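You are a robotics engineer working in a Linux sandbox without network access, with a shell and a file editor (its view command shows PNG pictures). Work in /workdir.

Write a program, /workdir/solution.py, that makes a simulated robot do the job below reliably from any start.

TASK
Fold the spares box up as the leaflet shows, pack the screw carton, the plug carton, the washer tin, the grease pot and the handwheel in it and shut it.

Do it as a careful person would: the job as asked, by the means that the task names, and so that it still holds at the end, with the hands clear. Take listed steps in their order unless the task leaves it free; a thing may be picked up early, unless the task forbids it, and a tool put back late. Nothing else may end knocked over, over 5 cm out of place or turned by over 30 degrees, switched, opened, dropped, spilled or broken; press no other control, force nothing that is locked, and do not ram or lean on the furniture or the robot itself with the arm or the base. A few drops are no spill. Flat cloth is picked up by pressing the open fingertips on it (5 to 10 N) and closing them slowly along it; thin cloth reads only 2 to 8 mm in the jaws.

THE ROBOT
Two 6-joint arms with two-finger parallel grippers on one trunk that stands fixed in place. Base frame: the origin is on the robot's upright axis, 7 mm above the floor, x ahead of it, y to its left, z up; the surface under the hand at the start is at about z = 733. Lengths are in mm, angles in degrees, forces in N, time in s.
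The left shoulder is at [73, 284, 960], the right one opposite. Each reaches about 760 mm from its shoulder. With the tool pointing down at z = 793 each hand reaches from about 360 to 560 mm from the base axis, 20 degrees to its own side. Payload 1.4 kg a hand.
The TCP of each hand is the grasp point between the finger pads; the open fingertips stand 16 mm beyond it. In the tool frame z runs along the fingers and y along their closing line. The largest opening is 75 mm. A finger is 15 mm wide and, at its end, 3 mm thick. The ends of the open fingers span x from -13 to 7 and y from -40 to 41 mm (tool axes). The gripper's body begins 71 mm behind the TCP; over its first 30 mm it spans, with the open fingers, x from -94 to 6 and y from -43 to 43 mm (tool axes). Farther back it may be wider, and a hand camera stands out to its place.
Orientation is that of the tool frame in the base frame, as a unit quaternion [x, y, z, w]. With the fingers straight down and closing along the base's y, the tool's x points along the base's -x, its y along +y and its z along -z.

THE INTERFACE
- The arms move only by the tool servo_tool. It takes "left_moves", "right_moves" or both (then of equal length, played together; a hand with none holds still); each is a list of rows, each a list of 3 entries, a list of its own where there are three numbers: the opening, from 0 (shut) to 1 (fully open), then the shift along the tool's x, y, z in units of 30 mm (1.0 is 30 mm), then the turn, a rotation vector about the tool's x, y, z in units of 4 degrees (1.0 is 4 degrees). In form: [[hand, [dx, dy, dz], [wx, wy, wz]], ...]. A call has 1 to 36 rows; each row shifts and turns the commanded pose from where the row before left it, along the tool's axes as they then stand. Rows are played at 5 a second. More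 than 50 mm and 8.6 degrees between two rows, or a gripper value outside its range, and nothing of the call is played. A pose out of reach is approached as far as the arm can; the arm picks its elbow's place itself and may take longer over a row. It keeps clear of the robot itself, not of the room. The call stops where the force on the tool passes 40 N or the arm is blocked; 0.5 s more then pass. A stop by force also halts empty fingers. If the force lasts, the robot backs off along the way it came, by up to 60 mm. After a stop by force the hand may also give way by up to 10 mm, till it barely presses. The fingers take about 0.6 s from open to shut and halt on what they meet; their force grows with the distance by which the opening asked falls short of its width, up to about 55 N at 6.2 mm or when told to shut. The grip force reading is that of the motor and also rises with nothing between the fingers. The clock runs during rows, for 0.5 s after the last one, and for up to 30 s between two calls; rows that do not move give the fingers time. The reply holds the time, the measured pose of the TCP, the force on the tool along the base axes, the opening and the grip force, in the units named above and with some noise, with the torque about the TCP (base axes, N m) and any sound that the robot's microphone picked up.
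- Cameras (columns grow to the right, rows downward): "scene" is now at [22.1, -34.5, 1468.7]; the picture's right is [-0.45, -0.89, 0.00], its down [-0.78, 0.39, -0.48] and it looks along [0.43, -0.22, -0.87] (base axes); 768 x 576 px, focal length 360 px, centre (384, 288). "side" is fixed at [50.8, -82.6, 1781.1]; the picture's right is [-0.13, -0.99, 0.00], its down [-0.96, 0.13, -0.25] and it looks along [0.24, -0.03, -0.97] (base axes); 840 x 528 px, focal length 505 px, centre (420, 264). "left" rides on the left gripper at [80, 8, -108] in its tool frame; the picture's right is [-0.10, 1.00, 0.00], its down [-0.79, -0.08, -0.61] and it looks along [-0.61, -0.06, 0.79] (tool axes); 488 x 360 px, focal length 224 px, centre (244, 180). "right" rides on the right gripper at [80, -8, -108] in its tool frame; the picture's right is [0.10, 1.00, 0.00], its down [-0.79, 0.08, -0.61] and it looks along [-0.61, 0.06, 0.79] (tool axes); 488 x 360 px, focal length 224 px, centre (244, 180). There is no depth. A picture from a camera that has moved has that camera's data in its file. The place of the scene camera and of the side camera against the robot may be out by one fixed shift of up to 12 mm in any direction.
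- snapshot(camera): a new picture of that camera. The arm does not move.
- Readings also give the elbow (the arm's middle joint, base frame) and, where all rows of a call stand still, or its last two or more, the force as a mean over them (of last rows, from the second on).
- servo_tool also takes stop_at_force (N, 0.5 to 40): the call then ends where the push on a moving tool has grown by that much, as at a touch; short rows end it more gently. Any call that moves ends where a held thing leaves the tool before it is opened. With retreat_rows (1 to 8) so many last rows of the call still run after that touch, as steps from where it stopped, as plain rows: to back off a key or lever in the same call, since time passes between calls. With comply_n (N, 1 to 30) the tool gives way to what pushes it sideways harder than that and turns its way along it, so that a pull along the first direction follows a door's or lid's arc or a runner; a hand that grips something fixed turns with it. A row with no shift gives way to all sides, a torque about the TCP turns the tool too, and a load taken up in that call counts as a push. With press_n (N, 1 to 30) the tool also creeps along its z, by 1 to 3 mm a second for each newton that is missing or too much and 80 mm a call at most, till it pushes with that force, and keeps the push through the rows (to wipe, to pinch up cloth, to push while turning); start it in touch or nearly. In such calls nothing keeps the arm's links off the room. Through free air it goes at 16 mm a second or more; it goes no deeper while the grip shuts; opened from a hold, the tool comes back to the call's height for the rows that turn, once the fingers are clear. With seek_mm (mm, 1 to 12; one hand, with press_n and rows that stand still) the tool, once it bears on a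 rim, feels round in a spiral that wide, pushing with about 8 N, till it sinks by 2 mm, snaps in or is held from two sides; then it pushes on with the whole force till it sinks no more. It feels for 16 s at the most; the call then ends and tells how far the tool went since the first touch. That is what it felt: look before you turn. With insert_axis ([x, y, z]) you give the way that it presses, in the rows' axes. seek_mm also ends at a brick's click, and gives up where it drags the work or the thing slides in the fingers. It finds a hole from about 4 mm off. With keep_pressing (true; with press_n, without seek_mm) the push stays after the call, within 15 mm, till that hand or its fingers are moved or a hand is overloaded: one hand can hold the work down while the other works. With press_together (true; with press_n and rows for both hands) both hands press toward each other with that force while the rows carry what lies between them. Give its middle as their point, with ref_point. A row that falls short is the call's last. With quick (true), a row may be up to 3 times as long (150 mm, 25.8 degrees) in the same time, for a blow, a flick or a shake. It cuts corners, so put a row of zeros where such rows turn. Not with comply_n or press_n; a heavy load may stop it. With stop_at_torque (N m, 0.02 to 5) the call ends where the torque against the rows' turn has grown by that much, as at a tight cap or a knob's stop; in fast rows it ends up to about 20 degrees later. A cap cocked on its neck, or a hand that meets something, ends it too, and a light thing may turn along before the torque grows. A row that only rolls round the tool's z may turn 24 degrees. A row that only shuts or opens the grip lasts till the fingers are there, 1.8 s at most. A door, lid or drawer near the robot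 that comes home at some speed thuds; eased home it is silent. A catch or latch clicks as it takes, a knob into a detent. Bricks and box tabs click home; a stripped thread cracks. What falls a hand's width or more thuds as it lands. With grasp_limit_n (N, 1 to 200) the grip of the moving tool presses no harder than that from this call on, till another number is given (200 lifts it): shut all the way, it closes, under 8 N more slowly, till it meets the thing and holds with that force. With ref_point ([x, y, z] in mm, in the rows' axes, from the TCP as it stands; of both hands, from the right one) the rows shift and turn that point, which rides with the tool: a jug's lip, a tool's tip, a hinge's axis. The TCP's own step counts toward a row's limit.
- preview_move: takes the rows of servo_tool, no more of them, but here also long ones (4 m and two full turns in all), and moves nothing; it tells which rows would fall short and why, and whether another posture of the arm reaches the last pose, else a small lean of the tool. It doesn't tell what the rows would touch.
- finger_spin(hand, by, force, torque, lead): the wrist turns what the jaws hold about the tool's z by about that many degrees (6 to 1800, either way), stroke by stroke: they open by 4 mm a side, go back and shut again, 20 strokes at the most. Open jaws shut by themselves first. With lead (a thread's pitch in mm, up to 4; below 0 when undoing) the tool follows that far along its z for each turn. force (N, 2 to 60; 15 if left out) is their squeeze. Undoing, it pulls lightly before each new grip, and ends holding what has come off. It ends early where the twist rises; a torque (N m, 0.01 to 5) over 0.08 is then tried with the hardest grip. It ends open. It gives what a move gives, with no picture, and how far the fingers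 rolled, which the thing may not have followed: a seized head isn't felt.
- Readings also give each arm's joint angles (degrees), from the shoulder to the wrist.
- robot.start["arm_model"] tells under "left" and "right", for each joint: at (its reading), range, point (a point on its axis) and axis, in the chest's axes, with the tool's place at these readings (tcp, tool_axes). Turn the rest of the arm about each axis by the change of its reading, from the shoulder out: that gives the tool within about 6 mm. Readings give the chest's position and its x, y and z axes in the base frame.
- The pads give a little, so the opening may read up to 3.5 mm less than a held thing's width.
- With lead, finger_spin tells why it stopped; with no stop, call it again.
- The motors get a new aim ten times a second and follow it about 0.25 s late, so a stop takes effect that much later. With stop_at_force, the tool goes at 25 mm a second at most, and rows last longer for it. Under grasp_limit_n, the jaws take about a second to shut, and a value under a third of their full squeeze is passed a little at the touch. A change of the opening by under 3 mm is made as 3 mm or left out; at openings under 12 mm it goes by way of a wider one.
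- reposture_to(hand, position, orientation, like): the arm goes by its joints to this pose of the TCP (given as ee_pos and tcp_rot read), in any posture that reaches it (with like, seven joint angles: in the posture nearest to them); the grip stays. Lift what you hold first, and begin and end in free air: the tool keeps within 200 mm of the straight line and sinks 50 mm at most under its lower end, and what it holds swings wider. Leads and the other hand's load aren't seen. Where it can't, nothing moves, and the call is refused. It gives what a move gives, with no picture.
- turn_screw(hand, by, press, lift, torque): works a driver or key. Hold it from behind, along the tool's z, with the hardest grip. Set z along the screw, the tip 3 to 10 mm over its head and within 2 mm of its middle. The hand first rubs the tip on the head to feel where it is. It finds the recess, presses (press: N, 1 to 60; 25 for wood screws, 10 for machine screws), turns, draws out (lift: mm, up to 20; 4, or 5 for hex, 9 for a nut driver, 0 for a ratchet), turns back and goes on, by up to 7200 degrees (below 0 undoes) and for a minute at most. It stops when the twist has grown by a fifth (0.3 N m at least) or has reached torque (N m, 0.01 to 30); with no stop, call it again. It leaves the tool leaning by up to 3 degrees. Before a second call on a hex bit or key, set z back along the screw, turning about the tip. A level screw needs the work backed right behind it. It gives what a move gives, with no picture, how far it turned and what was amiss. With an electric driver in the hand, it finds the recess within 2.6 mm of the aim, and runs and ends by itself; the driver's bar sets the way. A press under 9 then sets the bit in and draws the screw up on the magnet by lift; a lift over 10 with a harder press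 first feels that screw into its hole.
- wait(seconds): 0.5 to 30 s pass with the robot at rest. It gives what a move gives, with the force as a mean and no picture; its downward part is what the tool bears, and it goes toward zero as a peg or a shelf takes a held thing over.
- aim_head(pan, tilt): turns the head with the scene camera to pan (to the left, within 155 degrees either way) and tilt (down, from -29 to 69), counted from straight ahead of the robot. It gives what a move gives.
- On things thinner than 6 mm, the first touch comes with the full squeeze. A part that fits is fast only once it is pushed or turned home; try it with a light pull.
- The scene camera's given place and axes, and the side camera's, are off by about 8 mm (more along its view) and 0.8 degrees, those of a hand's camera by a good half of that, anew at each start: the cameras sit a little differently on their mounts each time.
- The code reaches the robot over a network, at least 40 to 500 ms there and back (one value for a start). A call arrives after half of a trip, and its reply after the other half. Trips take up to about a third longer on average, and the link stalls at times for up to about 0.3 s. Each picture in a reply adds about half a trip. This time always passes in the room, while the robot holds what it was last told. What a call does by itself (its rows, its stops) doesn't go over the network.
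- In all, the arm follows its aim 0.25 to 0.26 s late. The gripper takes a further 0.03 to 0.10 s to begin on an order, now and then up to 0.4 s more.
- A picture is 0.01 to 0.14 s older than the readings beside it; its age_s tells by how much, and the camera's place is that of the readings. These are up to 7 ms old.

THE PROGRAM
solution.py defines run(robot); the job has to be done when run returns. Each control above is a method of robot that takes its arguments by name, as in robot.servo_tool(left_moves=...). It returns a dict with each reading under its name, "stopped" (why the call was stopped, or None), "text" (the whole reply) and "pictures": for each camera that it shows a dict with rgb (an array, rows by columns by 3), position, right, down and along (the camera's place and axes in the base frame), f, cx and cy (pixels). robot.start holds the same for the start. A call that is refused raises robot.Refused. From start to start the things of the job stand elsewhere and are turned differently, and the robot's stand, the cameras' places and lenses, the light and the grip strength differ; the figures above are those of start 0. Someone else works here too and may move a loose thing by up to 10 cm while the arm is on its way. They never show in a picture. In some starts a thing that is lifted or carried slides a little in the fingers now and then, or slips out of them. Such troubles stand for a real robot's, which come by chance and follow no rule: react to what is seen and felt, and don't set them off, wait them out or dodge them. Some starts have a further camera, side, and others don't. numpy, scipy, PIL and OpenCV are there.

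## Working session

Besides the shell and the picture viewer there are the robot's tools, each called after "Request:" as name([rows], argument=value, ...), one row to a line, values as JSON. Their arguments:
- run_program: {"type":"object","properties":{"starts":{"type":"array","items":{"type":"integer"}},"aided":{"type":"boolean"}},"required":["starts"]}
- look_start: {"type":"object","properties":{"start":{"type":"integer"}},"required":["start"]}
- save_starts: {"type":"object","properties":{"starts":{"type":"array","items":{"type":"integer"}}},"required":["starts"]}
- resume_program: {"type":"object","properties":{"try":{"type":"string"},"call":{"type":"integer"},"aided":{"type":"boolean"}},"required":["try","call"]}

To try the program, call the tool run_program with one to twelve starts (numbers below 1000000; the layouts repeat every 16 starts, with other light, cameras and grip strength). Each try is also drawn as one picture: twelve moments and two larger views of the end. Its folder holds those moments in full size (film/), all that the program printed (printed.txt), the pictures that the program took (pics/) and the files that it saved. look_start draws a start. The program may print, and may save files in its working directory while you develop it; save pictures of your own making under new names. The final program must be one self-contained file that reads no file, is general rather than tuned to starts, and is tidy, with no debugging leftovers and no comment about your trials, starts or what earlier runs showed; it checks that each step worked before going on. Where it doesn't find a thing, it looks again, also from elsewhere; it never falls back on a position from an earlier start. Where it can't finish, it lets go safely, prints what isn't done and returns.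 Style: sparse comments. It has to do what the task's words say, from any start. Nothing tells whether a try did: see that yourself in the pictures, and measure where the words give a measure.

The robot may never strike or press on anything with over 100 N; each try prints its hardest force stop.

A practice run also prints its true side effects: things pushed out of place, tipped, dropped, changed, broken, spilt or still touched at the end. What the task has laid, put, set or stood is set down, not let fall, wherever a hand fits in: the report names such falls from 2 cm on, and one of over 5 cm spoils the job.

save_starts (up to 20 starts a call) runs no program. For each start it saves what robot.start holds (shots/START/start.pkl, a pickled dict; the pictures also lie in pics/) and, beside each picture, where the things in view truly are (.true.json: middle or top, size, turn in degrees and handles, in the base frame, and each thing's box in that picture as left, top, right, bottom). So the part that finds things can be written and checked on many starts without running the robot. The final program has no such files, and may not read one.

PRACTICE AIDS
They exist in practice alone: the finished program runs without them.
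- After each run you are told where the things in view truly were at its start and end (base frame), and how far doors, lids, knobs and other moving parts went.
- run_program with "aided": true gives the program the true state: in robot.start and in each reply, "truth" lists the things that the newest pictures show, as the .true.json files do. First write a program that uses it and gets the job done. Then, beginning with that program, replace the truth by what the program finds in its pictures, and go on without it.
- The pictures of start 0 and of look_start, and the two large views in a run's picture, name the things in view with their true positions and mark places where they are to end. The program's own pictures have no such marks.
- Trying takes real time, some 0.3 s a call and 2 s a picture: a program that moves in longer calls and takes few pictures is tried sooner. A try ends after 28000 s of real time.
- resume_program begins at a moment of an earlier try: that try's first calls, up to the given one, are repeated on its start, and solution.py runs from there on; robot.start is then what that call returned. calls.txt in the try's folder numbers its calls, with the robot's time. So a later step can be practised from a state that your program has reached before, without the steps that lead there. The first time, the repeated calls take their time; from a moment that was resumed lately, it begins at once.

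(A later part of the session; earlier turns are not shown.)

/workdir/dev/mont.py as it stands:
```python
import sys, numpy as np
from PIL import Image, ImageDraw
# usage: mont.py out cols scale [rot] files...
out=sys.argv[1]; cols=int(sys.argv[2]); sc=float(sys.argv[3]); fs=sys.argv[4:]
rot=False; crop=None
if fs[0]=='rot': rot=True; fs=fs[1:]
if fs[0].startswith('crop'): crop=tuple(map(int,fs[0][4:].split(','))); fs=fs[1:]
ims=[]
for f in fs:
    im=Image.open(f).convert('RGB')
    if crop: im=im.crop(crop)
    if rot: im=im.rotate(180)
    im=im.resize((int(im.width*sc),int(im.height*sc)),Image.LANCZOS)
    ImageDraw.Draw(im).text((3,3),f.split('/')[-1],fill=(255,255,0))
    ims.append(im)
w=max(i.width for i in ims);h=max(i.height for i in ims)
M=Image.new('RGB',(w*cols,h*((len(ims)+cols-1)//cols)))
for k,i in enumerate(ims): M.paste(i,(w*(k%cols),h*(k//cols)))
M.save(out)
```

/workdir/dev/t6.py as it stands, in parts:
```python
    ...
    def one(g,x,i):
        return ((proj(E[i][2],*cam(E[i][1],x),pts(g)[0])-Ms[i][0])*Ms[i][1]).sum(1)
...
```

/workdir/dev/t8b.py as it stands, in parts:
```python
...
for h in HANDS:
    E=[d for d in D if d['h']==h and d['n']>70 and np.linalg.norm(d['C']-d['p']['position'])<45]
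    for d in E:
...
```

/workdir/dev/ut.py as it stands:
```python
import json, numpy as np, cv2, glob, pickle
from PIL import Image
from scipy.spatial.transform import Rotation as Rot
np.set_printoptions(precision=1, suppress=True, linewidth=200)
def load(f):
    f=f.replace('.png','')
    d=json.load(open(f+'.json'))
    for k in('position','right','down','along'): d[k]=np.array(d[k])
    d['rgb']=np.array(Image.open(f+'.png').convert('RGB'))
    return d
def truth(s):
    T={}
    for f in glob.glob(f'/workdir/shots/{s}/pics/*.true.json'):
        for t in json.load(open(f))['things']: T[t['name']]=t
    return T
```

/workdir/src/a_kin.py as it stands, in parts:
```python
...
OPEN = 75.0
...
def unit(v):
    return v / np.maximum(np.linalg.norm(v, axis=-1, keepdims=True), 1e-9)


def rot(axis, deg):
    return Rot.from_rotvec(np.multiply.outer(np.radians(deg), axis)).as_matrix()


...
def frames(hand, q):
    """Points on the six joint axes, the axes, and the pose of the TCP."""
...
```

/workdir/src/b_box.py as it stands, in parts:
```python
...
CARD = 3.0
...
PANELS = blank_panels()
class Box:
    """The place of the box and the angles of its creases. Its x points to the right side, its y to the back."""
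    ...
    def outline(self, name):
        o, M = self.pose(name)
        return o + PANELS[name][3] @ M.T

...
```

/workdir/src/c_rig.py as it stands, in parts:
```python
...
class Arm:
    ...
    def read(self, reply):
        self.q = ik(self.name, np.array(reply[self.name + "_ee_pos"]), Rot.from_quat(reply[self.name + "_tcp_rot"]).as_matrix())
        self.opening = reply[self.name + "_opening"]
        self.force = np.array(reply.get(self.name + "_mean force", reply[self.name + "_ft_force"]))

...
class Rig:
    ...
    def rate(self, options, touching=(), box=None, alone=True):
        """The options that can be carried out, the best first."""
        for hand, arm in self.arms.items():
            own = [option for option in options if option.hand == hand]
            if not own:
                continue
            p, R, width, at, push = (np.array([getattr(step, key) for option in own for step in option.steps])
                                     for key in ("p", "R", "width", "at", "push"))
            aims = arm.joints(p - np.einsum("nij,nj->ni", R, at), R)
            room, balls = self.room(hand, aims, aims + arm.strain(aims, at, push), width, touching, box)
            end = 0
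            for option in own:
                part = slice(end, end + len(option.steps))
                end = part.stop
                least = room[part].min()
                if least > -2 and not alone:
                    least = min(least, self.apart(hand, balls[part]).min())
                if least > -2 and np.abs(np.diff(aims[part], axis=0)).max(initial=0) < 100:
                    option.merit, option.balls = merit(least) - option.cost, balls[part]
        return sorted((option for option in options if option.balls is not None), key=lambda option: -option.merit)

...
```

Request:
run_program(starts=[2,5,12,19,26], aided=true)

```text
start 2: the program ran to its end; ended at 6 s after 4 calls; force stops 0; side effects: none; picture: runs/029_start2/film.png
truly, at the start (base frame, mm): spares box middle [375.0, 175.0, 735.0], turned 39.0 degrees; screw carton middle [400.0, -128.0, 744.0], turned -59.0 degrees; spares box inside top [374.0, 177.0, 736.0], turned 39.0 degrees; plug carton middle [415.0, -243.0, 744.0], turned -9.0 degrees; washer tin middle [536.0, -205.0, 743.0], turned -29.0 degrees; grease pot middle [314.0, -75.0, 745.0], turned 80.0 degrees; handwheel middle [556.0, -113.0, 745.0], turned 84.0 degrees; spares box left side middle [278.0, 95.0, 735.0], turned to 0.0 degrees (shut 90.0, open 0.0); spares box left front ear middle [352.0, 4.0, 735.0], turned to -0.0 degrees (shut 90.0, open 0.0); spares box front wall middle [449.0, 85.0, 735.0], turned to -0.0 degrees (shut 90.0, open 0.0); spares box left back ear middle [204.0, 185.0, 735.0], turned to 0.0 degrees (shut 90.0, open 0.0); spares box wall top middle [467.0, 64.0, 735.0], turned to -0.0 degrees (shut 90.0, open 0.0); spares box back wall middle [302.0, 265.0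, 735.0], turned to -0.0 degrees (shut 90.0, open 0.0); spares box inner wall middle [484.0, 42.0, 735.0], turned to -0.0 degrees (shut 90.0, open 0.0); spares box right side middle [473.0, 255.0, 735.0], turned to 0.0 degrees (shut 90.0, open 0.0); spares box right front ear middle [547.0, 164.0, 735.0], turned to -0.0 degrees (shut 90.0, open 0.0)
truly, at the end (base frame, mm): spares box middle [375.0, 175.0, 735.0], turned 39.0 degrees; screw carton middle [400.0, -128.0, 744.0], turned -59.0 degrees; spares box inside top [374.0, 177.0, 736.0], turned 39.0 degrees; plug carton middle [415.0, -243.0, 744.0], turned -9.0 degrees; washer tin middle [536.0, -205.0, 743.0], turned -29.0 degrees; grease pot middle [314.0, -75.0, 745.0], turned 80.0 degrees; handwheel middle [556.0, -113.0, 745.0], turned 84.0 degrees; spares box lid middle [231.0, 351.0, 735.0], turned to 0.0 degrees (shut 90.0, open 0.0); spares box back wall middle [302.0, 265.0, 735.0], turned to -0.0 degrees (shut 90.0, open 0.0); spares box right lid wing middle [319.0, 427.0, 735.0], turned to 0.0 degrees (shut 90.0, open 0.0); spares box left lid wing middle [139.0, 280.0, 735.0], turned to 0.0 degrees (shut 90.0, open 0.0); spares box lid flap middle [164.0, 433.0, 735.0], turned to 0.0 degrees (shut 90.0, open 0.0); spares box right back ear middle [399.0, 345.0, 735.0], turned to 0.0 degrees (shut 90.0, open 0.0); spares box left back ear middle [204.0, 185.0, 735.0], turned to 0.0 degrees (shut 90.0, open 0.0); spares box right side middle [473.0, 255.0, 735.0], turned to 0.0 degrees (shut 90.0, open 0.0); spares box left side middle [278.0, 95.0, 735.0], turned to 0.0 degrees (shut 90.0, open 0.0)
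truly, parts that move: spares box left side turns from 90 (shut) to 0 (open) degrees: 0 at the start, 0 to 0 on the way, 0 at the end; spares box left front ear turns from 90 (shut) to 0 (open) degrees: -0 at the start, -0 to -0 on the way, -0 at the end; spares box front wall turns from 90 (shut) to 0 (open) degrees: -0 at the start, -0 to -0 on the way, -0 at the end; spares box left back ear turns from 90 (shut) to 0 (open) degrees: 0 at the start, 0 to 0 on the way, 0 at the end; spares box wall top turns from 90 (shut) to 0 (open) degrees: -0 at the start, -0 to -0 on the way, -0 at the end; spares box back wall turns from 90 (shut) to 0 (open) degrees: -0 at the start, -0 to -0 on the way, -0 at the end; spares box inner wall turns from 90 (shut) to 0 (open) degrees: -0 at the start, -0 to -0 on the way, -0 at the end; spares box right side turns from 90 (shut) to 0 (open) degrees: 0 at the start, 0 to 0 on the way, 0 at the end

ERR KeyError('leaflet') ['main:535', 'practice:494']

start 5: the program ran to its end; ended at 156 s after 137 calls; force stops 0; side effects: none; picture: runs/029_start5/film.png
truly, at the start (base frame, mm): spares box middle [350.0, 201.0, 748.0], turned 80.0 degrees; screw carton middle [690.0, -38.0, 758.0], turned 133.0 degrees; spares box inside top [348.0, 201.0, 750.0], turned 80.0 degrees; plug carton middle [627.0, -152.0, 758.0], turned -113.0 degrees; washer tin middle [636.0, 151.0, 757.0], turned 66.0 degrees; grease pot middle [564.0, -89.0, 759.0], turned 107.0 degrees; handwheel middle [475.0, -53.0, 759.0], turned 88.0 degrees; spares box back wall middle [236.0, 221.0, 748.0], turned to -0.0 degrees (shut 90.0, open 0.0); spares box right side middle [372.0, 325.0, 748.0], turned to 0.0 degrees (shut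 90.0, open 0.0); leaflet middle [520.0, 396.0, 894.0], turned -45.0 degrees; spares box right back ear middle [258.0, 345.0, 748.0], turned to 0.0 degrees (shut 90.0, open 0.0); spares box front wall middle [465.0, 180.0, 748.0], turned to -0.0 degrees (shut 90.0, open 0.0); spares box left side middle [328.0, 77.0, 748.0], turned to 0.0 degrees (shut 90.0, open 0.0); spares box wall top middle [492.0, 176.0, 748.0], turned to -0.0 degrees (shut 90.0, open 0.0); spares box left back ear middle [214.0, 97.0, 748.0], turned to 0.0 degrees (shut 90.0, open 0.0); spares box right front ear middle [488.0, 304.0, 748.0], turned to -0.0 degrees (shut 90.0, open 0.0)
truly, at the end (base frame, mm): spares box middle [350.0, 201.0, 748.0], turned 80.0 degrees; screw carton middle [690.0, -38.0, 758.0], turned 133.0 degrees; spares box inside top [348.0, 201.0, 750.0], turned 80.0 degrees; plug carton middle [627.0, -152.0, 758.0], turned -113.0 degrees; washer tin middle [636.0, 151.0, 757.0], turned 66.0 degrees; grease pot middle [564.0, -89.0, 759.0], turned 107.0 degrees; handwheel middle [475.0, -53.0, 759.0], turned 88.0 degrees; spares box right back ear middle [258.0, 345.0, 748.0], turned to 0.0 degrees (shut 90.0, open 0.0); spares box back wall middle [236.0, 221.0, 748.0], turned to -0.0 degrees (shut 90.0, open 0.0); spares box right lid wing middle [144.0, 356.0, 748.0], turned to 0.0 degrees (shut 90.0, open 0.0); spares box right side middle [372.0, 325.0, 748.0], turned to 0.0 degrees (shut 90.0, open 0.0); spares box lid middle [126.0, 241.0, 748.0], turned to 0.0 degrees (shut 90.0, open 0.0); leaflet middle [520.0, 396.0, 894.0], turned -45.0 degrees; spares box left back ear middle [214.0, 97.0, 748.0], turned to 0.0 degrees (shut 90.0, open 0.0); spares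 box left lid wing middle [103.0, 127.0, 748.0], turned to 0.0 degrees (shut 90.0, open 0.0); spares box right front ear middle [488.0, 304.0, 748.0], turned to -0.0 degrees (shut 90.0, open 0.0)
truly, parts that move: spares box back wall turns from 90 (shut) to 0 (open) degrees: -0 at the start, -0 to -0 on the way, -0 at the end; spares box right side turns from 90 (shut) to 0 (open) degrees: 0 at the start, 0 to 0 on the way, 0 at the end; spares box right back ear turns from 90 (shut) to 0 (open) degrees: 0 at the start, 0 to 0 on the way, 0 at the end; spares box front wall turns from 90 (shut) to 0 (open) degrees: -0 at the start, -0 to -0 on the way, -0 at the end; spares box left side turns from 90 (shut) to 0 (open) degrees: 0 at the start, 0 to 0 on the way, 0 at the end; spares box wall top turns from 90 (shut) to 0 (open) degrees: -0 at the start, -0 to -0 on the way, -0 at the end; spares box left back ear turns from 90 (shut) to 0 (open) degrees: 0 at the start, 0 to 0 on the way, 0 at the end; spares box right front ear turns from 90 (shut) to 0 (open) degrees: -0 at the start, -0 to -0 on the way, -0 at the end
LOOK  ([350.0, 201.0, 748.0], 80.0, 0) 
43

start 12: the program ran to its end; ended at 183 s after 143 calls; force stops 0; side effects: none; picture: runs/029_start12/film.png
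truly, at the start (base frame, mm): spares box middle [340.0, 34.0, 742.0], turned 44.0 degrees; screw carton middle [490.0, -228.0, 752.0], turned -105.0 degrees; spares box inside top [339.0, 35.0, 744.0], turned 44.0 degrees; plug carton middle [673.0, -34.0, 752.0], turned -43.0 degrees; washer tin middle [559.0, -162.0, 751.0], turned 178.0 degrees; grease pot middle [594.0, -225.0, 753.0], turned -139.0 degrees; handwheel middle [603.0, 69.0, 753.0], turned 52.0 degrees; spares box back wall middle [259.0, 117.0, 742.0], turned to -0.0 degrees (shut 90.0, open 0.0); spares box left front ear middle [332.0, -138.0, 742.0], turned to -0.0 degrees (shut 90.0, open 0.0); spares box right side middle [430.0, 122.0, 742.0], turned to 0.0 degrees (shut 90.0, open 0.0); spares box right back ear middle [349.0, 205.0, 742.0], turned to 0.0 degrees (shut 90.0, open 0.0); leaflet middle [459.0, 287.0, 888.0], turned -51.0 degrees; spares box left side middle [250.0, -54.0, 742.0], turned to 0.0 degrees (shut 90.0, open 0.0); spares box left back ear middle [169.0, 29.0, 742.0], turned to 0.0 degrees (shut 90.0, open 0.0); spares box front wall middle [421.0, -49.0, 742.0], turned to -0.0 degrees (shut 90.0, open 0.0); spares box lid middle [181.0, 196.0, 742.0], turned to 0.0 degrees (shut 90.0, open 0.0)
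truly, at the end (base frame, mm): spares box middle [340.0, 34.0, 742.0], turned 44.0 degrees; screw carton middle [490.0, -228.0, 752.0], turned -105.0 degrees; spares box inside top [339.0, 35.0, 744.0], turned 44.0 degrees; plug carton middle [673.0, -34.0, 752.0], turned -43.0 degrees; washer tin middle [559.0, -162.0, 751.0], turned 178.0 degrees; grease pot middle [594.0, -225.0, 753.0], turned -139.0 degrees; handwheel middle [603.0, 69.0, 753.0], turned 52.0 degrees; spares box right lid wing middle [262.0, 280.0, 742.0], turned to 0.0 degrees (shut 90.0, open 0.0); leaflet middle [459.0, 287.0, 888.0], turned -51.0 degrees; spares box lid middle [181.0, 196.0, 742.0], turned to 0.0 degrees (shut 90.0, open 0.0); spares box lid flap middle [107.0, 273.0, 742.0], turned to 0.0 degrees (shut 90.0, open 0.0); spares box right back ear middle [349.0, 205.0, 742.0], turned to 0.0 degrees (shut 90.0, open 0.0); spares box left front ear middle [332.0, -138.0, 742.0], turned to -0.0 degrees (shut 90.0, open 0.0); spares box back wall middle [259.0, 117.0, 742.0], turned to -0.0 degrees (shut 90.0, open 0.0); spares box left lid wing middle [96.0, 118.0, 742.0], turned to 0.0 degrees (shut 90.0, open 0.0); spares box left side middle [250.0, -54.0, 742.0], turned to 0.0 degrees (shut 90.0, open 0.0)
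truly, parts that move: spares box back wall turns from 90 (shut) to 0 (open) degrees: -0 at the start, -0 to -0 on the way, -0 at the end; spares box left front ear turns from 90 (shut) to 0 (open) degrees: -0 at the start, -0 to -0 on the way, -0 at the end; spares box right side turns from 90 (shut) to 0 (open) degrees: 0 at the start, 0 to 0 on the way, 0 at the end; spares box right back ear turns from 90 (shut) to 0 (open) degrees: 0 at the start, 0 to 0 on the way, 0 at the end; spares box left side turns from 90 (shut) to 0 (open) degrees: 0 at the start, 0 to 0 on the way, 0 at the end; spares box left back ear turns from 90 (shut) to 0 (open) degrees: 0 at the start, 0 to 0 on the way, 0 at the end; spares box front wall turns from 90 (shut) to 0 (open) degrees: -0 at the start, -0 to -0 on the way, -0 at the end; spares box lid turns from 90 (shut) to 0 (open) degrees: 0 at the start, 0 to 0 on the way, 0 at the end
LOOK  ([340.0, 34.0, 742.0], 44.0, 0) 
45

start 19: the program ran to its end; ended at 196 s after 143 calls; force stops 0; side effects: none; picture: runs/029_start19/film.png
truly, at the start (base frame, mm): spares box middle [340.0, 200.0, 736.0], turned 67.0 degrees; screw carton middle [456.0, -81.0, 745.0], turned 53.0 degrees; spares box inside top [338.0, 200.0, 737.0], turned 67.0 degrees; plug carton middle [572.0, -178.0, 745.0], turned 119.0 degrees; washer tin middle [692.0, -66.0, 744.0], turned -22.0 degrees; grease pot middle [578.0, -76.0, 746.0], turned 117.0 degrees; handwheel middle [598.0, 23.0, 746.0], turned 178.0 degrees; spares box back wall middle [233.0, 246.0, 736.0], turned to -0.0 degrees (shut 90.0, open 0.0); spares box right side middle [390.0, 316.0, 736.0], turned to 0.0 degrees (shut 90.0, open 0.0); spares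 box front wall middle [446.0, 154.0, 736.0], turned to -0.0 degrees (shut 90.0, open 0.0); spares box left side middle [290.0, 84.0, 736.0], turned to 0.0 degrees (shut 90.0, open 0.0); spares box left front ear middle [397.0, 38.0, 736.0], turned to -0.0 degrees (shut 90.0, open 0.0); spares box wall top middle [472.0, 143.0, 736.0], turned to -0.0 degrees (shut 90.0, open 0.0); spares box right back ear middle [283.0, 361.0, 736.0], turned to 0.0 degrees (shut 90.0, open 0.0); leaflet middle [484.0, 420.0, 882.0], turned -51.0 degrees; spares box right front ear middle [497.0, 269.0, 736.0], turned to -0.0 degrees (shut 90.0, open 0.0)
truly, at the end (base frame, mm): spares box middle [340.0, 200.0, 736.0], turned 67.0 degrees; screw carton middle [456.0, -81.0, 745.0], turned 53.0 degrees; spares box inside top [338.0, 200.0, 737.0], turned 67.0 degrees; plug carton middle [572.0, -178.0, 745.0], turned 119.0 degrees; washer tin middle [692.0, -66.0, 744.0], turned -22.0 degrees; grease pot middle [578.0, -76.0, 746.0], turned 117.0 degrees; handwheel middle [598.0, 23.0, 746.0], turned 178.0 degrees; spares box right back ear middle [283.0, 361.0, 736.0], turned to 0.0 degrees (shut 90.0, open 0.0); spares box back wall middle [233.0, 246.0, 736.0], turned to -0.0 degrees (shut 90.0, open 0.0); spares box right lid wing middle [174.0, 398.0, 736.0], turned to 0.0 degrees (shut 90.0, open 0.0); spares box lid middle [131.0, 290.0, 736.0], turned to -0.0 degrees (shut 90.0, open 0.0); spares box right side middle [390.0, 316.0, 736.0], turned to 0.0 degrees (shut 90.0, open 0.0); leaflet middle [484.0, 420.0, 882.0], turned -51.0 degrees; spares box left back ear middle [183.0, 130.0, 736.0], turned to 0.0 degrees (shut 90.0, open 0.0); spares box left lid wing middle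 [82.0, 185.0, 736.0], turned to 0.0 degrees (shut 90.0, open 0.0); spares box left side middle [290.0, 84.0, 736.0], turned to 0.0 degrees (shut 90.0, open 0.0)
truly, parts that move: spares box back wall turns from 90 (shut) to 0 (open) degrees: -0 at the start, -0 to -0 on the way, -0 at the end; spares box right side turns from 90 (shut) to 0 (open) degrees: 0 at the start, 0 to 0 on the way, 0 at the end; spares box front wall turns from 90 (shut) to 0 (open) degrees: -0 at the start, -0 to -0 on the way, -0 at the end; spares box left side turns from 90 (shut) to 0 (open) degrees: 0 at the start, 0 to 0 on the way, 0 at the end; spares box left front ear turns from 90 (shut) to 0 (open) degrees: -0 at the start, -0 to -0 on the way, -0 at the end; spares box wall top turns from 90 (shut) to 0 (open) degrees: -0 at the start, -0 to -0 on the way, -0 at the end; spares box right back ear turns from 90 (shut) to 0 (open) degrees: 0 at the start, 0 to 0 on the way, 0 at the end; spares box right front ear turns from 90 (shut) to 0 (open) degrees: -0 at the start, -0 to -0 on the way, -0 at the end
LOOK  ([340.0, 200.0, 736.0], 67.0, 0) 
45

start 26: the program ran to its end; ended at 164 s after 143 calls; force stops 0; side effects: none; picture: runs/029_start26/film.png
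truly, at the start (base frame, mm): spares box middle [298.0, 169.0, 747.0], turned 45.0 degrees; screw carton middle [661.0, -117.0, 756.0], turned 13.0 degrees; spares box inside top [297.0, 170.0, 748.0], turned 45.0 degrees; plug carton middle [618.0, 126.0, 756.0], turned -63.0 degrees; washer tin middle [535.0, -16.0, 755.0], turned 118.0 degrees; grease pot middle [585.0, -165.0, 757.0], turned -120.0 degrees; handwheel middle [470.0, -129.0, 757.0], turned 168.0 degrees; leaflet middle [403.0, 371.0, 893.0], turned -44.0 degrees; spares box right side middle [386.0, 258.0, 747.0], turned to 0.0 degrees (shut 90.0, open 0.0); spares box front wall middle [381.0, 87.0, 747.0], turned to -0.0 degrees (shut 90.0, open 0.0); spares box right front ear middle [470.0, 176.0, 747.0], turned to -0.0 degrees (shut 90.0, open 0.0); spares box wall top middle [400.0, 67.0, 747.0], turned to -0.0 degrees (shut 90.0, open 0.0); spares box left front ear middle [293.0, -4.0, 747.0], turned to -0.0 degrees (shut 90.0, open 0.0); spares box back wall middle [215.0, 250.0, 747.0], turned to -0.0 degrees (shut 90.0, open 0.0); spares box right back ear middle [304.0, 340.0, 747.0], turned to 0.0 degrees (shut 90.0, open 0.0); spares box inner wall middle [420.0, 48.0, 747.0], turned to 0.0 degrees (shut 90.0, open 0.0)
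truly, at the end (base frame, mm): spares box middle [298.0, 169.0, 747.0], turned 45.0 degrees; screw carton middle [661.0, -117.0, 756.0], turned 13.0 degrees; spares box inside top [297.0, 170.0, 748.0], turned 45.0 degrees; plug carton middle [618.0, 126.0, 756.0], turned -63.0 degrees; washer tin middle [535.0, -16.0, 755.0], turned 118.0 degrees; grease pot middle [585.0, -165.0, 757.0], turned -120.0 degrees; handwheel middle [470.0, -129.0, 757.0], turned 168.0 degrees; leaflet middle [403.0, 371.0, 893.0], turned -44.0 degrees; spares box right back ear middle [304.0, 340.0, 747.0], turned to 0.0 degrees (shut 90.0, open 0.0); spares box back wall middle [215.0, 250.0, 747.0], turned to -0.0 degrees (shut 90.0, open 0.0); spares box right lid wing middle [215.0, 413.0, 747.0], turned to 0.0 degrees (shut 90.0, open 0.0); spares box lid middle [136.0, 328.0, 747.0], turned to 0.0 degrees (shut 90.0, open 0.0); spares box right side middle [386.0, 258.0, 747.0], turned to 0.0 degrees (shut 90.0, open 0.0); spares box left back ear middle [127.0, 160.0, 747.0], turned to 0.0 degrees (shut 90.0, open 0.0); spares box left side middle [209.0, 79.0, 747.0], turned to 0.0 degrees (shut 90.0, open 0.0); spares box right front ear middle [470.0, 176.0, 747.0], turned to -0.0 degrees (shut 90.0, open 0.0)
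truly, parts that move: spares box right side turns from 90 (shut) to 0 (open) degrees: 0 at the start, 0 to 0 on the way, 0 at the end; spares box front wall turns from 90 (shut) to 0 (open) degrees: -0 at the start, -0 to -0 on the way, -0 at the end; spares box right front ear turns from 90 (shut) to 0 (open) degrees: -0 at the start, -0 to -0 on the way, -0 at the end; spares box wall top turns from 90 (shut) to 0 (open) degrees: -0 at the start, -0 to -0 on the way, -0 at the end; spares box left front ear turns from 90 (shut) to 0 (open) degrees: -0 at the start, -0 to -0 on the way, -0 at the end; spares box back wall turns from 90 (shut) to 0 (open) degrees: -0 at the start, -0 to -0 on the way, -0 at the end; spares box right back ear turns from 90 (shut) to 0 (open) degrees: 0 at the start, 0 to 0 on the way, 0 at the end; spares box inner wall turns from 90 (shut) to 0 (open) degrees: 0 at the start, 0 to 0 on the way, 0 at the end
LOOK  ([298.0, 169.0, 747.0], 45.0, 0) 
45
```

```bash
cd /workdir/runs; python3 ../dev/mont.py /workdir/v/a.png 2 1 $(for s in 5 12 19 26; do ls 029_start$s/pics/*scene.png | tail -1; done)
```

```text
(no output)
```

View /workdir/v/a.png

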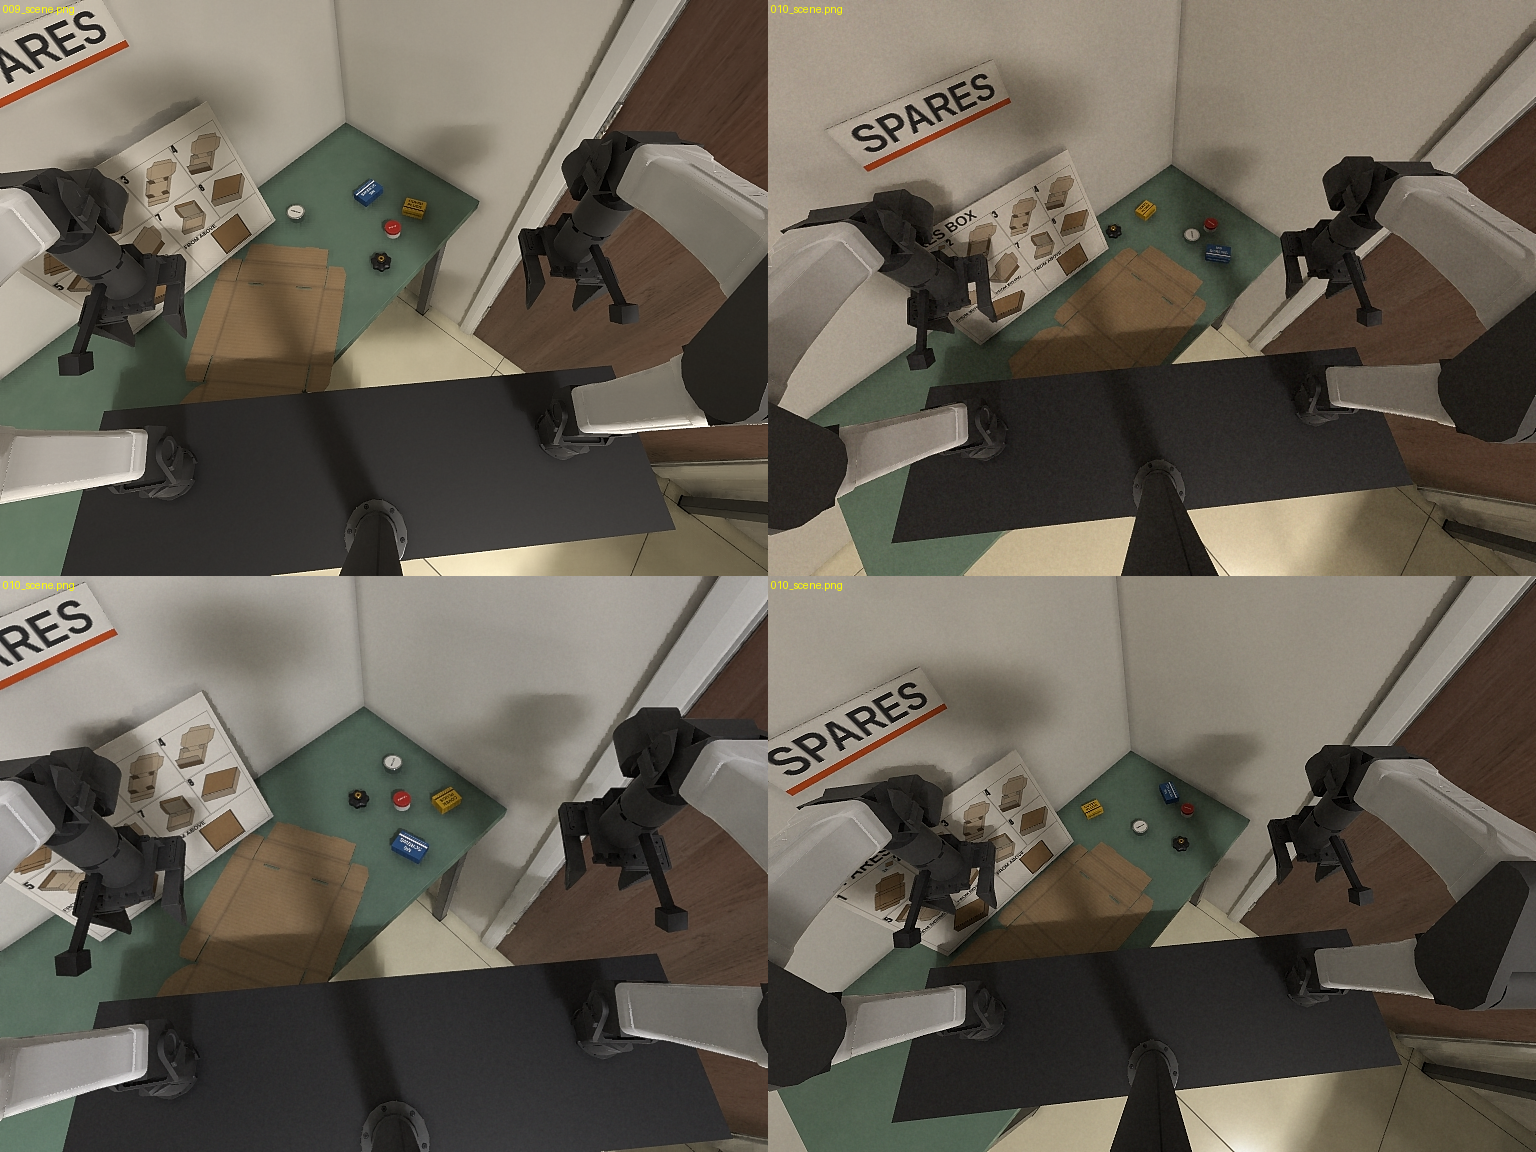

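```bash
cd /workdir/src; cat > d_see.py <<'E'


# ---------------------------------------------------------------- seeing

MOUNTS = {"left": ((79.7, 8.1, -108.1), (-0.4974, -0.5472, 1.6015)), "right": ((80.7, -8.3, -107.3), (-0.5342, -0.4841, 1.4144))}
FINGER_OUTLINE = np.array([(6, 21, -48), (6, 6, -9), (6, 2.6, 16), (6, 0, 16), (-6, 0, 16), (-40, 0.5, -34)])


def turned(vector):
    return Rot.from_rotvec(vector, degrees=True).as_matrix()


def rim_samples():
    """Points along the edges of each panel, the way out of the panel there, and whether that edge is a cut one."""
    rows = []
    for index, (_, _, _, flat) in enumerate(PANELS.values()):
        for a, b in zip(flat, np.roll(flat, -1, 0)):
            out = unit(np.cross(b - a, Z))
            out *= np.sign(out @ (a - flat.mean(0)))
            for point in np.linspace(a, b, 2 * int(np.linalg.norm(b - a) / 7) + 1)[1::2]:
                cut = all(cv2.pointPolygonTest(np.float32(other[3][:, :2]), tuple((point + out)[:2]), False) < 0 for other in PANELS.values())
                rows.append((index, point, out, cut))
    return [np.array(column) for column in zip(*rows)]


RIM_PANEL, RIM_POINT, RIM_OUT, RIM_CUT = rim_samples()


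def rim(box):
    """The rim's points in the room, with the ways out and the panels' normals."""
    shifts, turns = (np.array(part)[RIM_PANEL] for part in zip(*map(box.pose, PANELS)))
    return shifts + np.einsum("nij,nj->ni", turns, RIM_POINT), np.einsum("nij,nj->ni", turns, RIM_OUT), turns[..., 2]


class Lens:
    def __init__(self, place, axes, f, centre):
        self.place, self.axes, self.f, self.centre = place, axes, f, centre

    def pixels(self, points):
        seen = (points - self.place) @ self.axes
        return np.clip(seen[..., :2] * self.f / np.maximum(seen[..., 2:], 1.0), -2e4, 2e4) + self.centre

    def on_level(self, pixels, z):
        rays = (pixels - self.centre) / self.f @ self.axes.T[:2] + self.axes[:, 2]
        return self.place + rays * (z - self.place[2]) / np.minimum(rays[..., 2:], -0.05)

    def edges(self, points, alongs, outs):
        """The pixels of points on edges, and the edges' normals in the picture."""
        at = self.pixels(points)
        normals = unit(self.pixels(points + alongs) - at)[:, ::-1] * (-1, 1)
        return at, normals * np.sign(((self.pixels(points + outs) - at) * normals).sum(1))[:, None]


def sample(image, pixels):
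    return map_coordinates(image, [pixels[..., 1], pixels[..., 0]], np.float32, order=1)


def across(image, at, normals, offsets):
    return sample(image, at[:, None] + normals[:, None] * np.reshape(offsets, (-1, 1)))


class View:
    """A picture, with its colours sorted."""

    def __init__(self, camera, picture, q):
        self.camera, self.picture, self.q = camera, picture, q
        self.rgb = cv2.GaussianBlur(np.float32(picture["rgb"]), (0, 0), 0.8)
        r, g, b = np.moveaxis(self.rgb, 2, 0)
        self.ruddy, self.warm, self.golden = r - g, (r - g) / (r + g + 8), (g - b) / (g + b + 8)
        self.card = (np.abs(self.warm - 0.18) < 0.09) & (np.abs(self.golden - 0.25) < 0.14)
        self.green = (self.warm < -0.06) & (self.golden > 0)
        self.kind = np.float32(self.card) - (self.green | (np.abs(self.warm) < 0.07) & (g > 95))

    def lens(self, errors, play=0.0):
        """The errors are the shift and turn on the mount, that of the focal length in percent, and those of the arm."""
        picture = self.picture
        if self.camera == "scene":
            place = picture["position"] + errors[:3]
            axes = turned(errors[3:6]) @ Rot.from_matrix(np.transpose([picture[key] for key in ("right", "down", "along")])).as_matrix()
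        else:
            p, R = frames(self.camera, self.q + errors[7:13] + play)[2:]
            place = p + errors[13:16] + R @ (MOUNTS[self.camera][0] + errors[:3])
            axes = R @ turned(errors[3:6]) @ Rot.from_rotvec(MOUNTS[self.camera][1]).as_matrix()
        return Lens(place, axes, picture["f"] * (1 + errors[6] / 100), np.array([picture["cx"], picture["cy"]]) - 0.5)

    def cover(self, lens, box):
        mask = np.zeros(self.card.shape, np.uint8)
        for name in PANELS:
            cv2.fillPoly(mask, [np.int32(lens.pixels(box.outline(name)).round())], 1)
        return mask

    def skyline(self, lens, box):
        """Which of the rim's points lie on the box's outline, how far off the middle of the card, and their normals."""
        points, outs, faces = rim(box)
        alongs = np.cross(outs, faces)
        aside = np.cross(alongs, points - lens.place)
        aside *= np.sign((aside * outs).sum(1))[:, None]
        lift = np.sign((aside * faces).sum(1))[:, None] * CARD / 2
        at, normals = lens.edges(points + lift * faces, alongs, unit(aside))
        free = across(self.cover(lens, box), at, normals, (2, 5, 8)).max(1) == 0
        free &= (at > 3).all(1) & (at < 2 * lens.centre - 3).all(1)
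        return free, lift[free], normals[free]

    def card_edges(self, at, normals, reach):
        """How far along each normal the card ends; nan where it doesn't."""
        offsets = np.arange(-reach - 3, reach + 3.1, 0.5)
        kind, ruddy = (across(image, at, normals, offsets) for image in (self.kind, self.ruddy))
        drop = ruddy[:, 4:-8] - ruddy[:, 8:-4]
        score = drop * (kind[:, :-12] > 0.5) * (kind[:, 12:] < -0.5) * (1 - 0.5 * np.abs(offsets[6:-6]) / reach)
        rows, k = np.arange(len(at)), score[:, 1:-1].argmax(1) + 1
        before, peak, after = drop[rows, k - 1], drop[rows, k], drop[rows, k + 1]
        found = (score[rows, k] > 3) & (peak >= np.maximum(before, after))
        return np.where(found, offsets[k + 6] + 0.25 * (before - after) / np.minimum(before - 2 * peak + after, -1e-6), np.nan)
E
cd ../dev; cat > S.py <<'E'
import sys,pickle,time,glob,json
sys.dont_write_bytecode=True
for _f in ('a_kin','b_box','c_rig','d_see'): exec(compile(open(f'/workdir/src/{_f}.py').read(),f'/workdir/src/{_f}.py','exec'))
np.set_printoptions(precision=1,suppress=True,linewidth=200)
E
python3 t6.py 2>&1 | sed -n '4p;$p'
cat > u1.py <<'E'
from S import *
out={}
for s in (5,12,19,26):
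    T,L=pickle.load(open(f'../runs/029_start{s}/cal.pkl','rb'))
    b=T['spares box']
    P=np.array([(PANELS[n[11:]][3].min(0)+PANELS[n[11:]][3].max(0))[:2]/2 for n in T if n[11:] in PANELS]);Q=np.array([T[n]['centre'][:2] for n in T if n[11:] in PANELS])
    o=least_squares(lambda x:(P@rot(Z,x[2])[:2,:2].T+x[:2]-Q).ravel(),[*b['centre'][:2],b['yaw']])
    box=Box([*o.x[:2],np.mean(b['foot_top_z']+[b['centre'][2]])-1.5],o.x[2]); D=[]; col={}
    for d in L[1:]:
        v=View(d['h'],d['p'],d['q']); l0=v.lens(np.zeros(16)); x=np.zeros(6)
        ln=lambda x:Lens(l0.place+x[:3],turned(x[3:])@l0.axes,l0.f*.99,l0.centre)
        pts,outs,faces=rim(box)
        for reach in (45,30,20,12,7,4,3,2):
            free,lift,n=v.skyline(ln(x),box); Pn=pts[free]+lift*faces[free]; at=ln(x).pixels(Pn); off=v.card_edges(at,n,reach); ok=~np.isnan(off)
            tg=(at+n*off[:,None])[ok]
            o=least_squares(lambda x:np.r_[((ln(x).pixels(Pn[ok])-tg)*n[ok]).sum(1),x/[30,30,30,8,8,8]*reach/4],x,loss='cauchy',f_scale=reach/5); x=o.x
        d.update(m=(Pn[ok],tg,n[ok]),idx=np.nonzero(free)[0][ok],x=x,lens=ln(x),n=ok.sum(),e=np.median(abs(o.fun[:-6])),res=o.fun[:-6]); D.append(d)
        m=cv2.erode(v.cover(ln(x),box),np.ones((9,9)))>0; m&=v.warm>.06
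        col.setdefault(d['h'],[]).append(np.c_[v.warm[m],v.golden[m]][::20]); d['p']={k:w for k,w in d['p'].items() if k!='rgb'}
    print(s,' '.join(f"{d['n']}:{d['e']:.2f}" for d in D))
    for h,c in col.items(): print(h,np.percentile(np.vstack(c),[1,50,99],axis=0).T.ravel()*100)
    out[s]=(box,D)
pickle.dump(out,open('u1.pkl','wb'))
E
time python3 u1.py
```

```text
[2.74, 7.48, -10.49, 18.95, -48.01, -7.07, -0.25, 9.76]
[-1.5  0.5  2.7 -0.  -0.1 -0. ] [3.2 2.  4.7 0.2 0.3 0.2]
5 22:0.09 5:0.08 12:0.06 6:0.09 12:0.03 4:0.08 5:0.00 2:0.04 8:0.04 13:0.04 2:0.02 17:0.07 1:0.00 12:0.05 14:0.05 13:0.06 8:0.16 2:0.00 24:0.12 22:0.10 8:0.01 0:nan 0:nan 0:nan 0:nan 0:nan 0:nan 0:nan 0:nan 0:nan 1:0.00 0:nan 0:nan 0:nan 0:nan 0:nan 0:nan 0:nan 0:nan 0:nan 0:nan 0:nan
left [ 7.5  9.  10.2 13.4 15.8 19.1]
right [ 6.4  7.5  9.  11.5 13.6 17.4]
12 14:0.05 29:0.06 46:0.03 40:0.05 48:0.06 43:0.07 2:0.01 28:0.07 27:0.07 16:0.07 33:0.08 43:0.07 47:0.06 25:0.08 49:0.07 42:0.05 32:0.05 36:0.04 32:0.06 36:0.06 31:0.08 25:0.04 0:nan 0:nan 10:0.06 3:0.02 9:0.03 17:0.05 0:nan 0:nan 20:0.03 0:nan 20:0.06 0:nan 1:0.00 19:0.07 21:0.09 0:nan 0:nan 3:0.00 0:nan 8:0.04 28:0.08 15:0.05
left [ 6.8 12.2 13.8  8.  17.  20.7]
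right [ 6.3 12.9 14.6  7.7 17.6 21.9]
19 30:0.06 27:0.09 18:0.05 21:0.07 31:0.09 30:0.08 40:0.06 45:0.09 46:0.09 37:0.08 30:0.08 34:0.09 41:0.08 33:0.08 34:0.07 23:0.06 24:0.09 37:0.08 39:0.11 25:0.08 21:0.08 11:0.11 40:0.07 55:0.06 43:0.07 66:0.09 66:0.09 61:0.09 32:0.08 35:0.07 39:0.06 32:0.07 29:0.07 58:0.08 75:0.08 57:0.06 57:0.07 53:0.09 73:0.08 31:0.09 54:0.06 78:0.07 43:0.07 40:0.08
left [ 7.2 11.4 13.4  8.7 16.5 20.9]
right [ 7.4 10.1 11.5 11.  14.6 17.9]
26 31:0.10 22:0.11 29:0.10 25:0.08 40:0.07 36:0.09 30:0.09 29:0.10 26:0.05 20:0.12 15:0.12 28:0.10 18:0.09 26:0.10 20:0.06 14:0.08 16:0.09 27:0.12 28:0.10 22:0.08 43:0.07 14:0.04 29:0.06 23:0.06 23:0.03 19:0.03 10:0.06 11:0.03 5:0.01 17:0.03 16:0.08 8:0.03 7:0.04 21:0.08 8:0.09 5:0.07 15:0.06 21:0.03 10:0.04 14:0.07 23:0.03 7:0.06 17:0.05 12:0.05
left [ 8.  10.8 13.3 12.  16.8 22. ]
right [ 6.3 12.2 14.3  8.3 18.4 23.3]
numpy/_core/fromnumeric.py:3860: RuntimeWarning: Mean of empty slice.
  return _methods._mean(a, axis=axis, dtype=dtype,
numpy/_core/_methods.py:144: RuntimeWarning: invalid value encountered in scalar divide
  ret = ret.dtype.type(ret / rcount)

real	0m11.709s
user	0m11.551s
sys	0m0.184s
```

```bash
cd /workdir/dev; cat > u2.py <<'E'
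from S import *
tiles=[]
for s in range(16):
    d=pickle.load(open(f'../shots/{s}/start.pkl','rb'))
    for c in ('scene','left','right'):
        v=View(c,d['pictures'][c],None)
        H=np.histogram2d(-v.golden.ravel(),v.warm.ravel(),(140,120),((-.45,.25),(-.3,.3)))[0]
        t=cv2.applyColorMap(np.uint8(np.clip(np.log1p(H)*32,0,255)),cv2.COLORMAP_INFERNO); t[90,::2]=255;t[::2,60]=255; t[10::20,::20]=(0,255,0); t[0]=t[:,0]=128
        tiles.append(t)
cv2.imwrite('/workdir/v/a.png',np.vstack([np.hstack(tiles[i:i+12]) for i in range(0,48,12)]))
E
python3 u2.py
```

```text
(no output)
```

View /workdir/v/a.png

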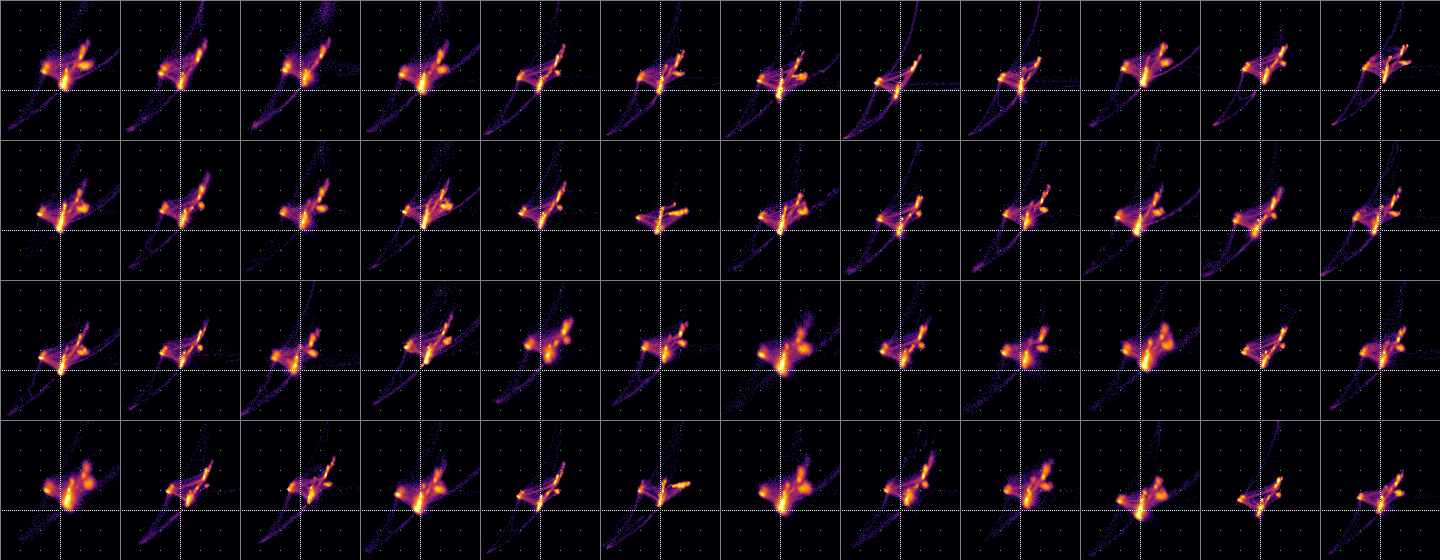

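```bash
cd /workdir/src; python3 - <<'E'
s=open('d_see.py').read()
i=s.index("        self.ruddy, self.warm"); j=s.index("    def lens(")
s=s[:i]+'''        warm, golden = (r - g) / (r + g + 8), (g - b) / (g + b + 8)
        bench = (warm < -0.025) & (golden > 0.02)
        cast = np.median([warm[bench], golden[bench]], 1) - (-0.095, 0.04) if bench.sum() > 300 else (0.02, 0.06)
        self.ruddy, self.warm, self.golden = r - g, warm - cast[0], golden - cast[1]
        self.card = (np.abs(self.warm - 0.115) < 0.06) & (np.abs(self.golden - 0.15) < 0.095)
        self.green = (self.warm < -0.045) & (self.golden > -0.04)
        self.kind = np.float32(self.card) - (self.green | (np.abs(self.warm) < 0.045) & (g > 95))

'''+s[j:]
s=s.replace("[(6, 21, -48), (6, 6, -9), (6, 2.6, 16), (6, 0, 16), (-6, 0, 16), (-40, 0.5, -34)]","[(9.8, 19, -48), (6, 7.5, -10.5), (6, 2.7, 16), (6, 0, 16), (-7, 0, 16), (-40, -0.3, -34)]")
s+='''

def mount_error(view):
    """How far a hand's camera sits from its nominal place, from the outline of the open fingers."""
    corners = FINGER_OUTLINE + Y * OPEN / 2
    points, alongs = [], []
    for side, (a, b, count) in product((1, -1), zip(corners, corners[1:], (12, 8, 3, 3, 12))):
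        points += list(np.linspace(a, b, count + 2)[1:-1] * (1, side, 1))
        alongs += [unit(b - a) * (side, 1, side)] * count
    points, picture = np.array(points), view.picture
    place, turn = MOUNTS[view.camera]
    lens = Lens(place, Rot.from_rotvec(turn).as_matrix(), picture["f"], np.array([picture["cx"], picture["cy"]]) - 0.5)
    normals = unit(lens.pixels(points + alongs) - lens.pixels(points))[:, ::-1] * (-1, 1)
    slopes = np.gradient(view.rgb[..., :2].max(2))[::-1]

    def contrast(pixels):
        return sum(sample(slope, pixels) * normals[:, k] for k, slope in enumerate(slopes))

    shifts = np.array(list(product(np.arange(-16.5, 17, 1.5), repeat=3)))
    shift = shifts[np.tanh(contrast(lens.pixels(points - shifts[:, None])) / 4).mean(1).argmax()]
    for reach in (4, 2.5, 2):
        tried = lens.pixels(points - shift) + np.multiply.outer(np.arange(-reach, reach + 0.1, 0.25), normals)
        edges = tried[contrast(tried).argmax(0), np.arange(len(points))]
        shift = least_squares(lambda s: ((lens.pixels(points - s) - edges) * normals).sum(1), shift, loss="soft_l1", f_scale=0.4).x
    return shift
'''
open('d_see.py','w').write(s)
E
cd ../dev; sed -i "s/m&=v.warm>.06/m\&=v.warm>.04; d['mount']=mount_error(v)/; s/^    out\[s\]=/    for h in HANDS: M=np.array([d['mount'] for d in D if d['h']==h]); print(h,np.median(M,0),np.median(abs(M-np.median(M,0)),0),abs(M-np.median(M,0)).max(0))\n&/" u1.py; time python3 u1.py
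```

```text
5 45:0.06 46:0.06 44:0.06 38:0.04 64:0.05 56:0.05 53:0.05 58:0.06 66:0.05 71:0.05 53:0.06 50:0.04 36:0.08 60:0.04 41:0.07 32:0.09 31:0.06 36:0.06 71:0.09 58:0.08 38:0.04 34:0.04 57:0.08 43:0.08 32:0.06 56:0.06 45:0.06 51:0.05 63:0.07 66:0.05 71:0.08 77:0.09 33:0.07 69:0.06 24:0.06 22:0.05 50:0.07 37:0.08 73:0.07 68:0.06 44:0.08 69:0.07
left [ 6.7  8.8  9.9  8.7 11.7 14.8]
right [ 5.4  8.4  9.9  8.1 11.6 15.3]
left [-0.8  0.4  4.8] [0. 0. 0.] [1.9 0.6 3.9]
right [-0.5  1.1 -1.8] [0.  0.  0.1] [0.1 0.1 0.2]
12 34:0.11 49:0.07 45:0.04 50:0.04 81:0.08 70:0.09 34:0.06 44:0.08 63:0.05 34:0.06 53:0.06 62:0.06 58:0.06 69:0.05 48:0.06 40:0.05 36:0.03 51:0.04 49:0.06 55:0.08 42:0.06 63:0.06 61:0.05 72:0.05 57:0.05 47:0.04 50:0.05 67:0.05 32:0.04 36:0.05 66:0.06 48:0.05 65:0.07 78:0.05 32:0.04 86:0.07 45:0.07 68:0.06 45:0.07 55:0.07 52:0.04 86:0.07 69:0.07 82:0.06
left [ 5.4  8.3  9.8  6.8 11.5 15.3]
right [ 5.4  8.1  9.7  6.9 10.9 15.2]
left [ 4.3  2.4 -7.1] [0.  0.  0.2] [0.3 0.1 0.8]
right [-3.7 -2.3 12.6] [0.1 0.1 0.1] [1.  0.4 1.3]
19 49:0.05 36:0.10 37:0.06 35:0.11 41:0.07 44:0.07 50:0.08 51:0.07 57:0.08 49:0.10 43:0.09 43:0.06 48:0.07 37:0.08 49:0.11 36:0.05 39:0.07 57:0.09 50:0.10 52:0.07 25:0.09 30:0.11 49:0.07 64:0.07 52:0.07 73:0.08 72:0.06 61:0.07 36:0.07 33:0.05 49:0.05 38:0.07 34:0.06 68:0.06 92:0.08 66:0.06 71:0.07 59:0.08 76:0.07 43:0.10 66:0.06 84:0.07 49:0.11 51:0.05
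left [ 6.3  8.7 10.7  8.4 11.9 16.2]
right [ 5.5  8.6 10.   8.  12.  15.3]
left [ 2.8 -5.8  0.9] [0.  0.  0.1] [0.5 0.3 0.4]
right [-0.  -3.1  1.4] [0.  0.  0.1] [0.2 0.1 0.3]
26 43:0.07 41:0.10 30:0.06 24:0.07 48:0.06 42:0.08 39:0.07 36:0.09 36:0.12 25:0.09 30:0.10 41:0.09 37:0.04 31:0.08 20:0.06 27:0.07 24:0.09 34:0.12 24:0.09 26:0.08 49:0.06 36:0.10 76:0.08 51:0.08 50:0.05 28:0.05 36:0.07 45:0.08 15:0.07 31:0.08 28:0.04 32:0.06 50:0.08 19:0.06 29:0.06 42:0.11 45:0.08 52:0.08 34:0.08 48:0.07 62:0.08 47:0.07 46:0.11 49:0.09
left [ 6.   8.7 11.2  7.6 12.  17.2]
right [ 4.7  8.3 10.4  5.1 11.6 16.6]
left [ 6.9 -2.1 -5.8] [0.  0.  0.1] [0.1 0.1 0.5]
right [ 1.9 -4.4  2. ] [0.1 0.1 0.1] [11.1  3.4 17.5]
real	0m42.828s
user	0m39.607s
sys	0m2.526s
```

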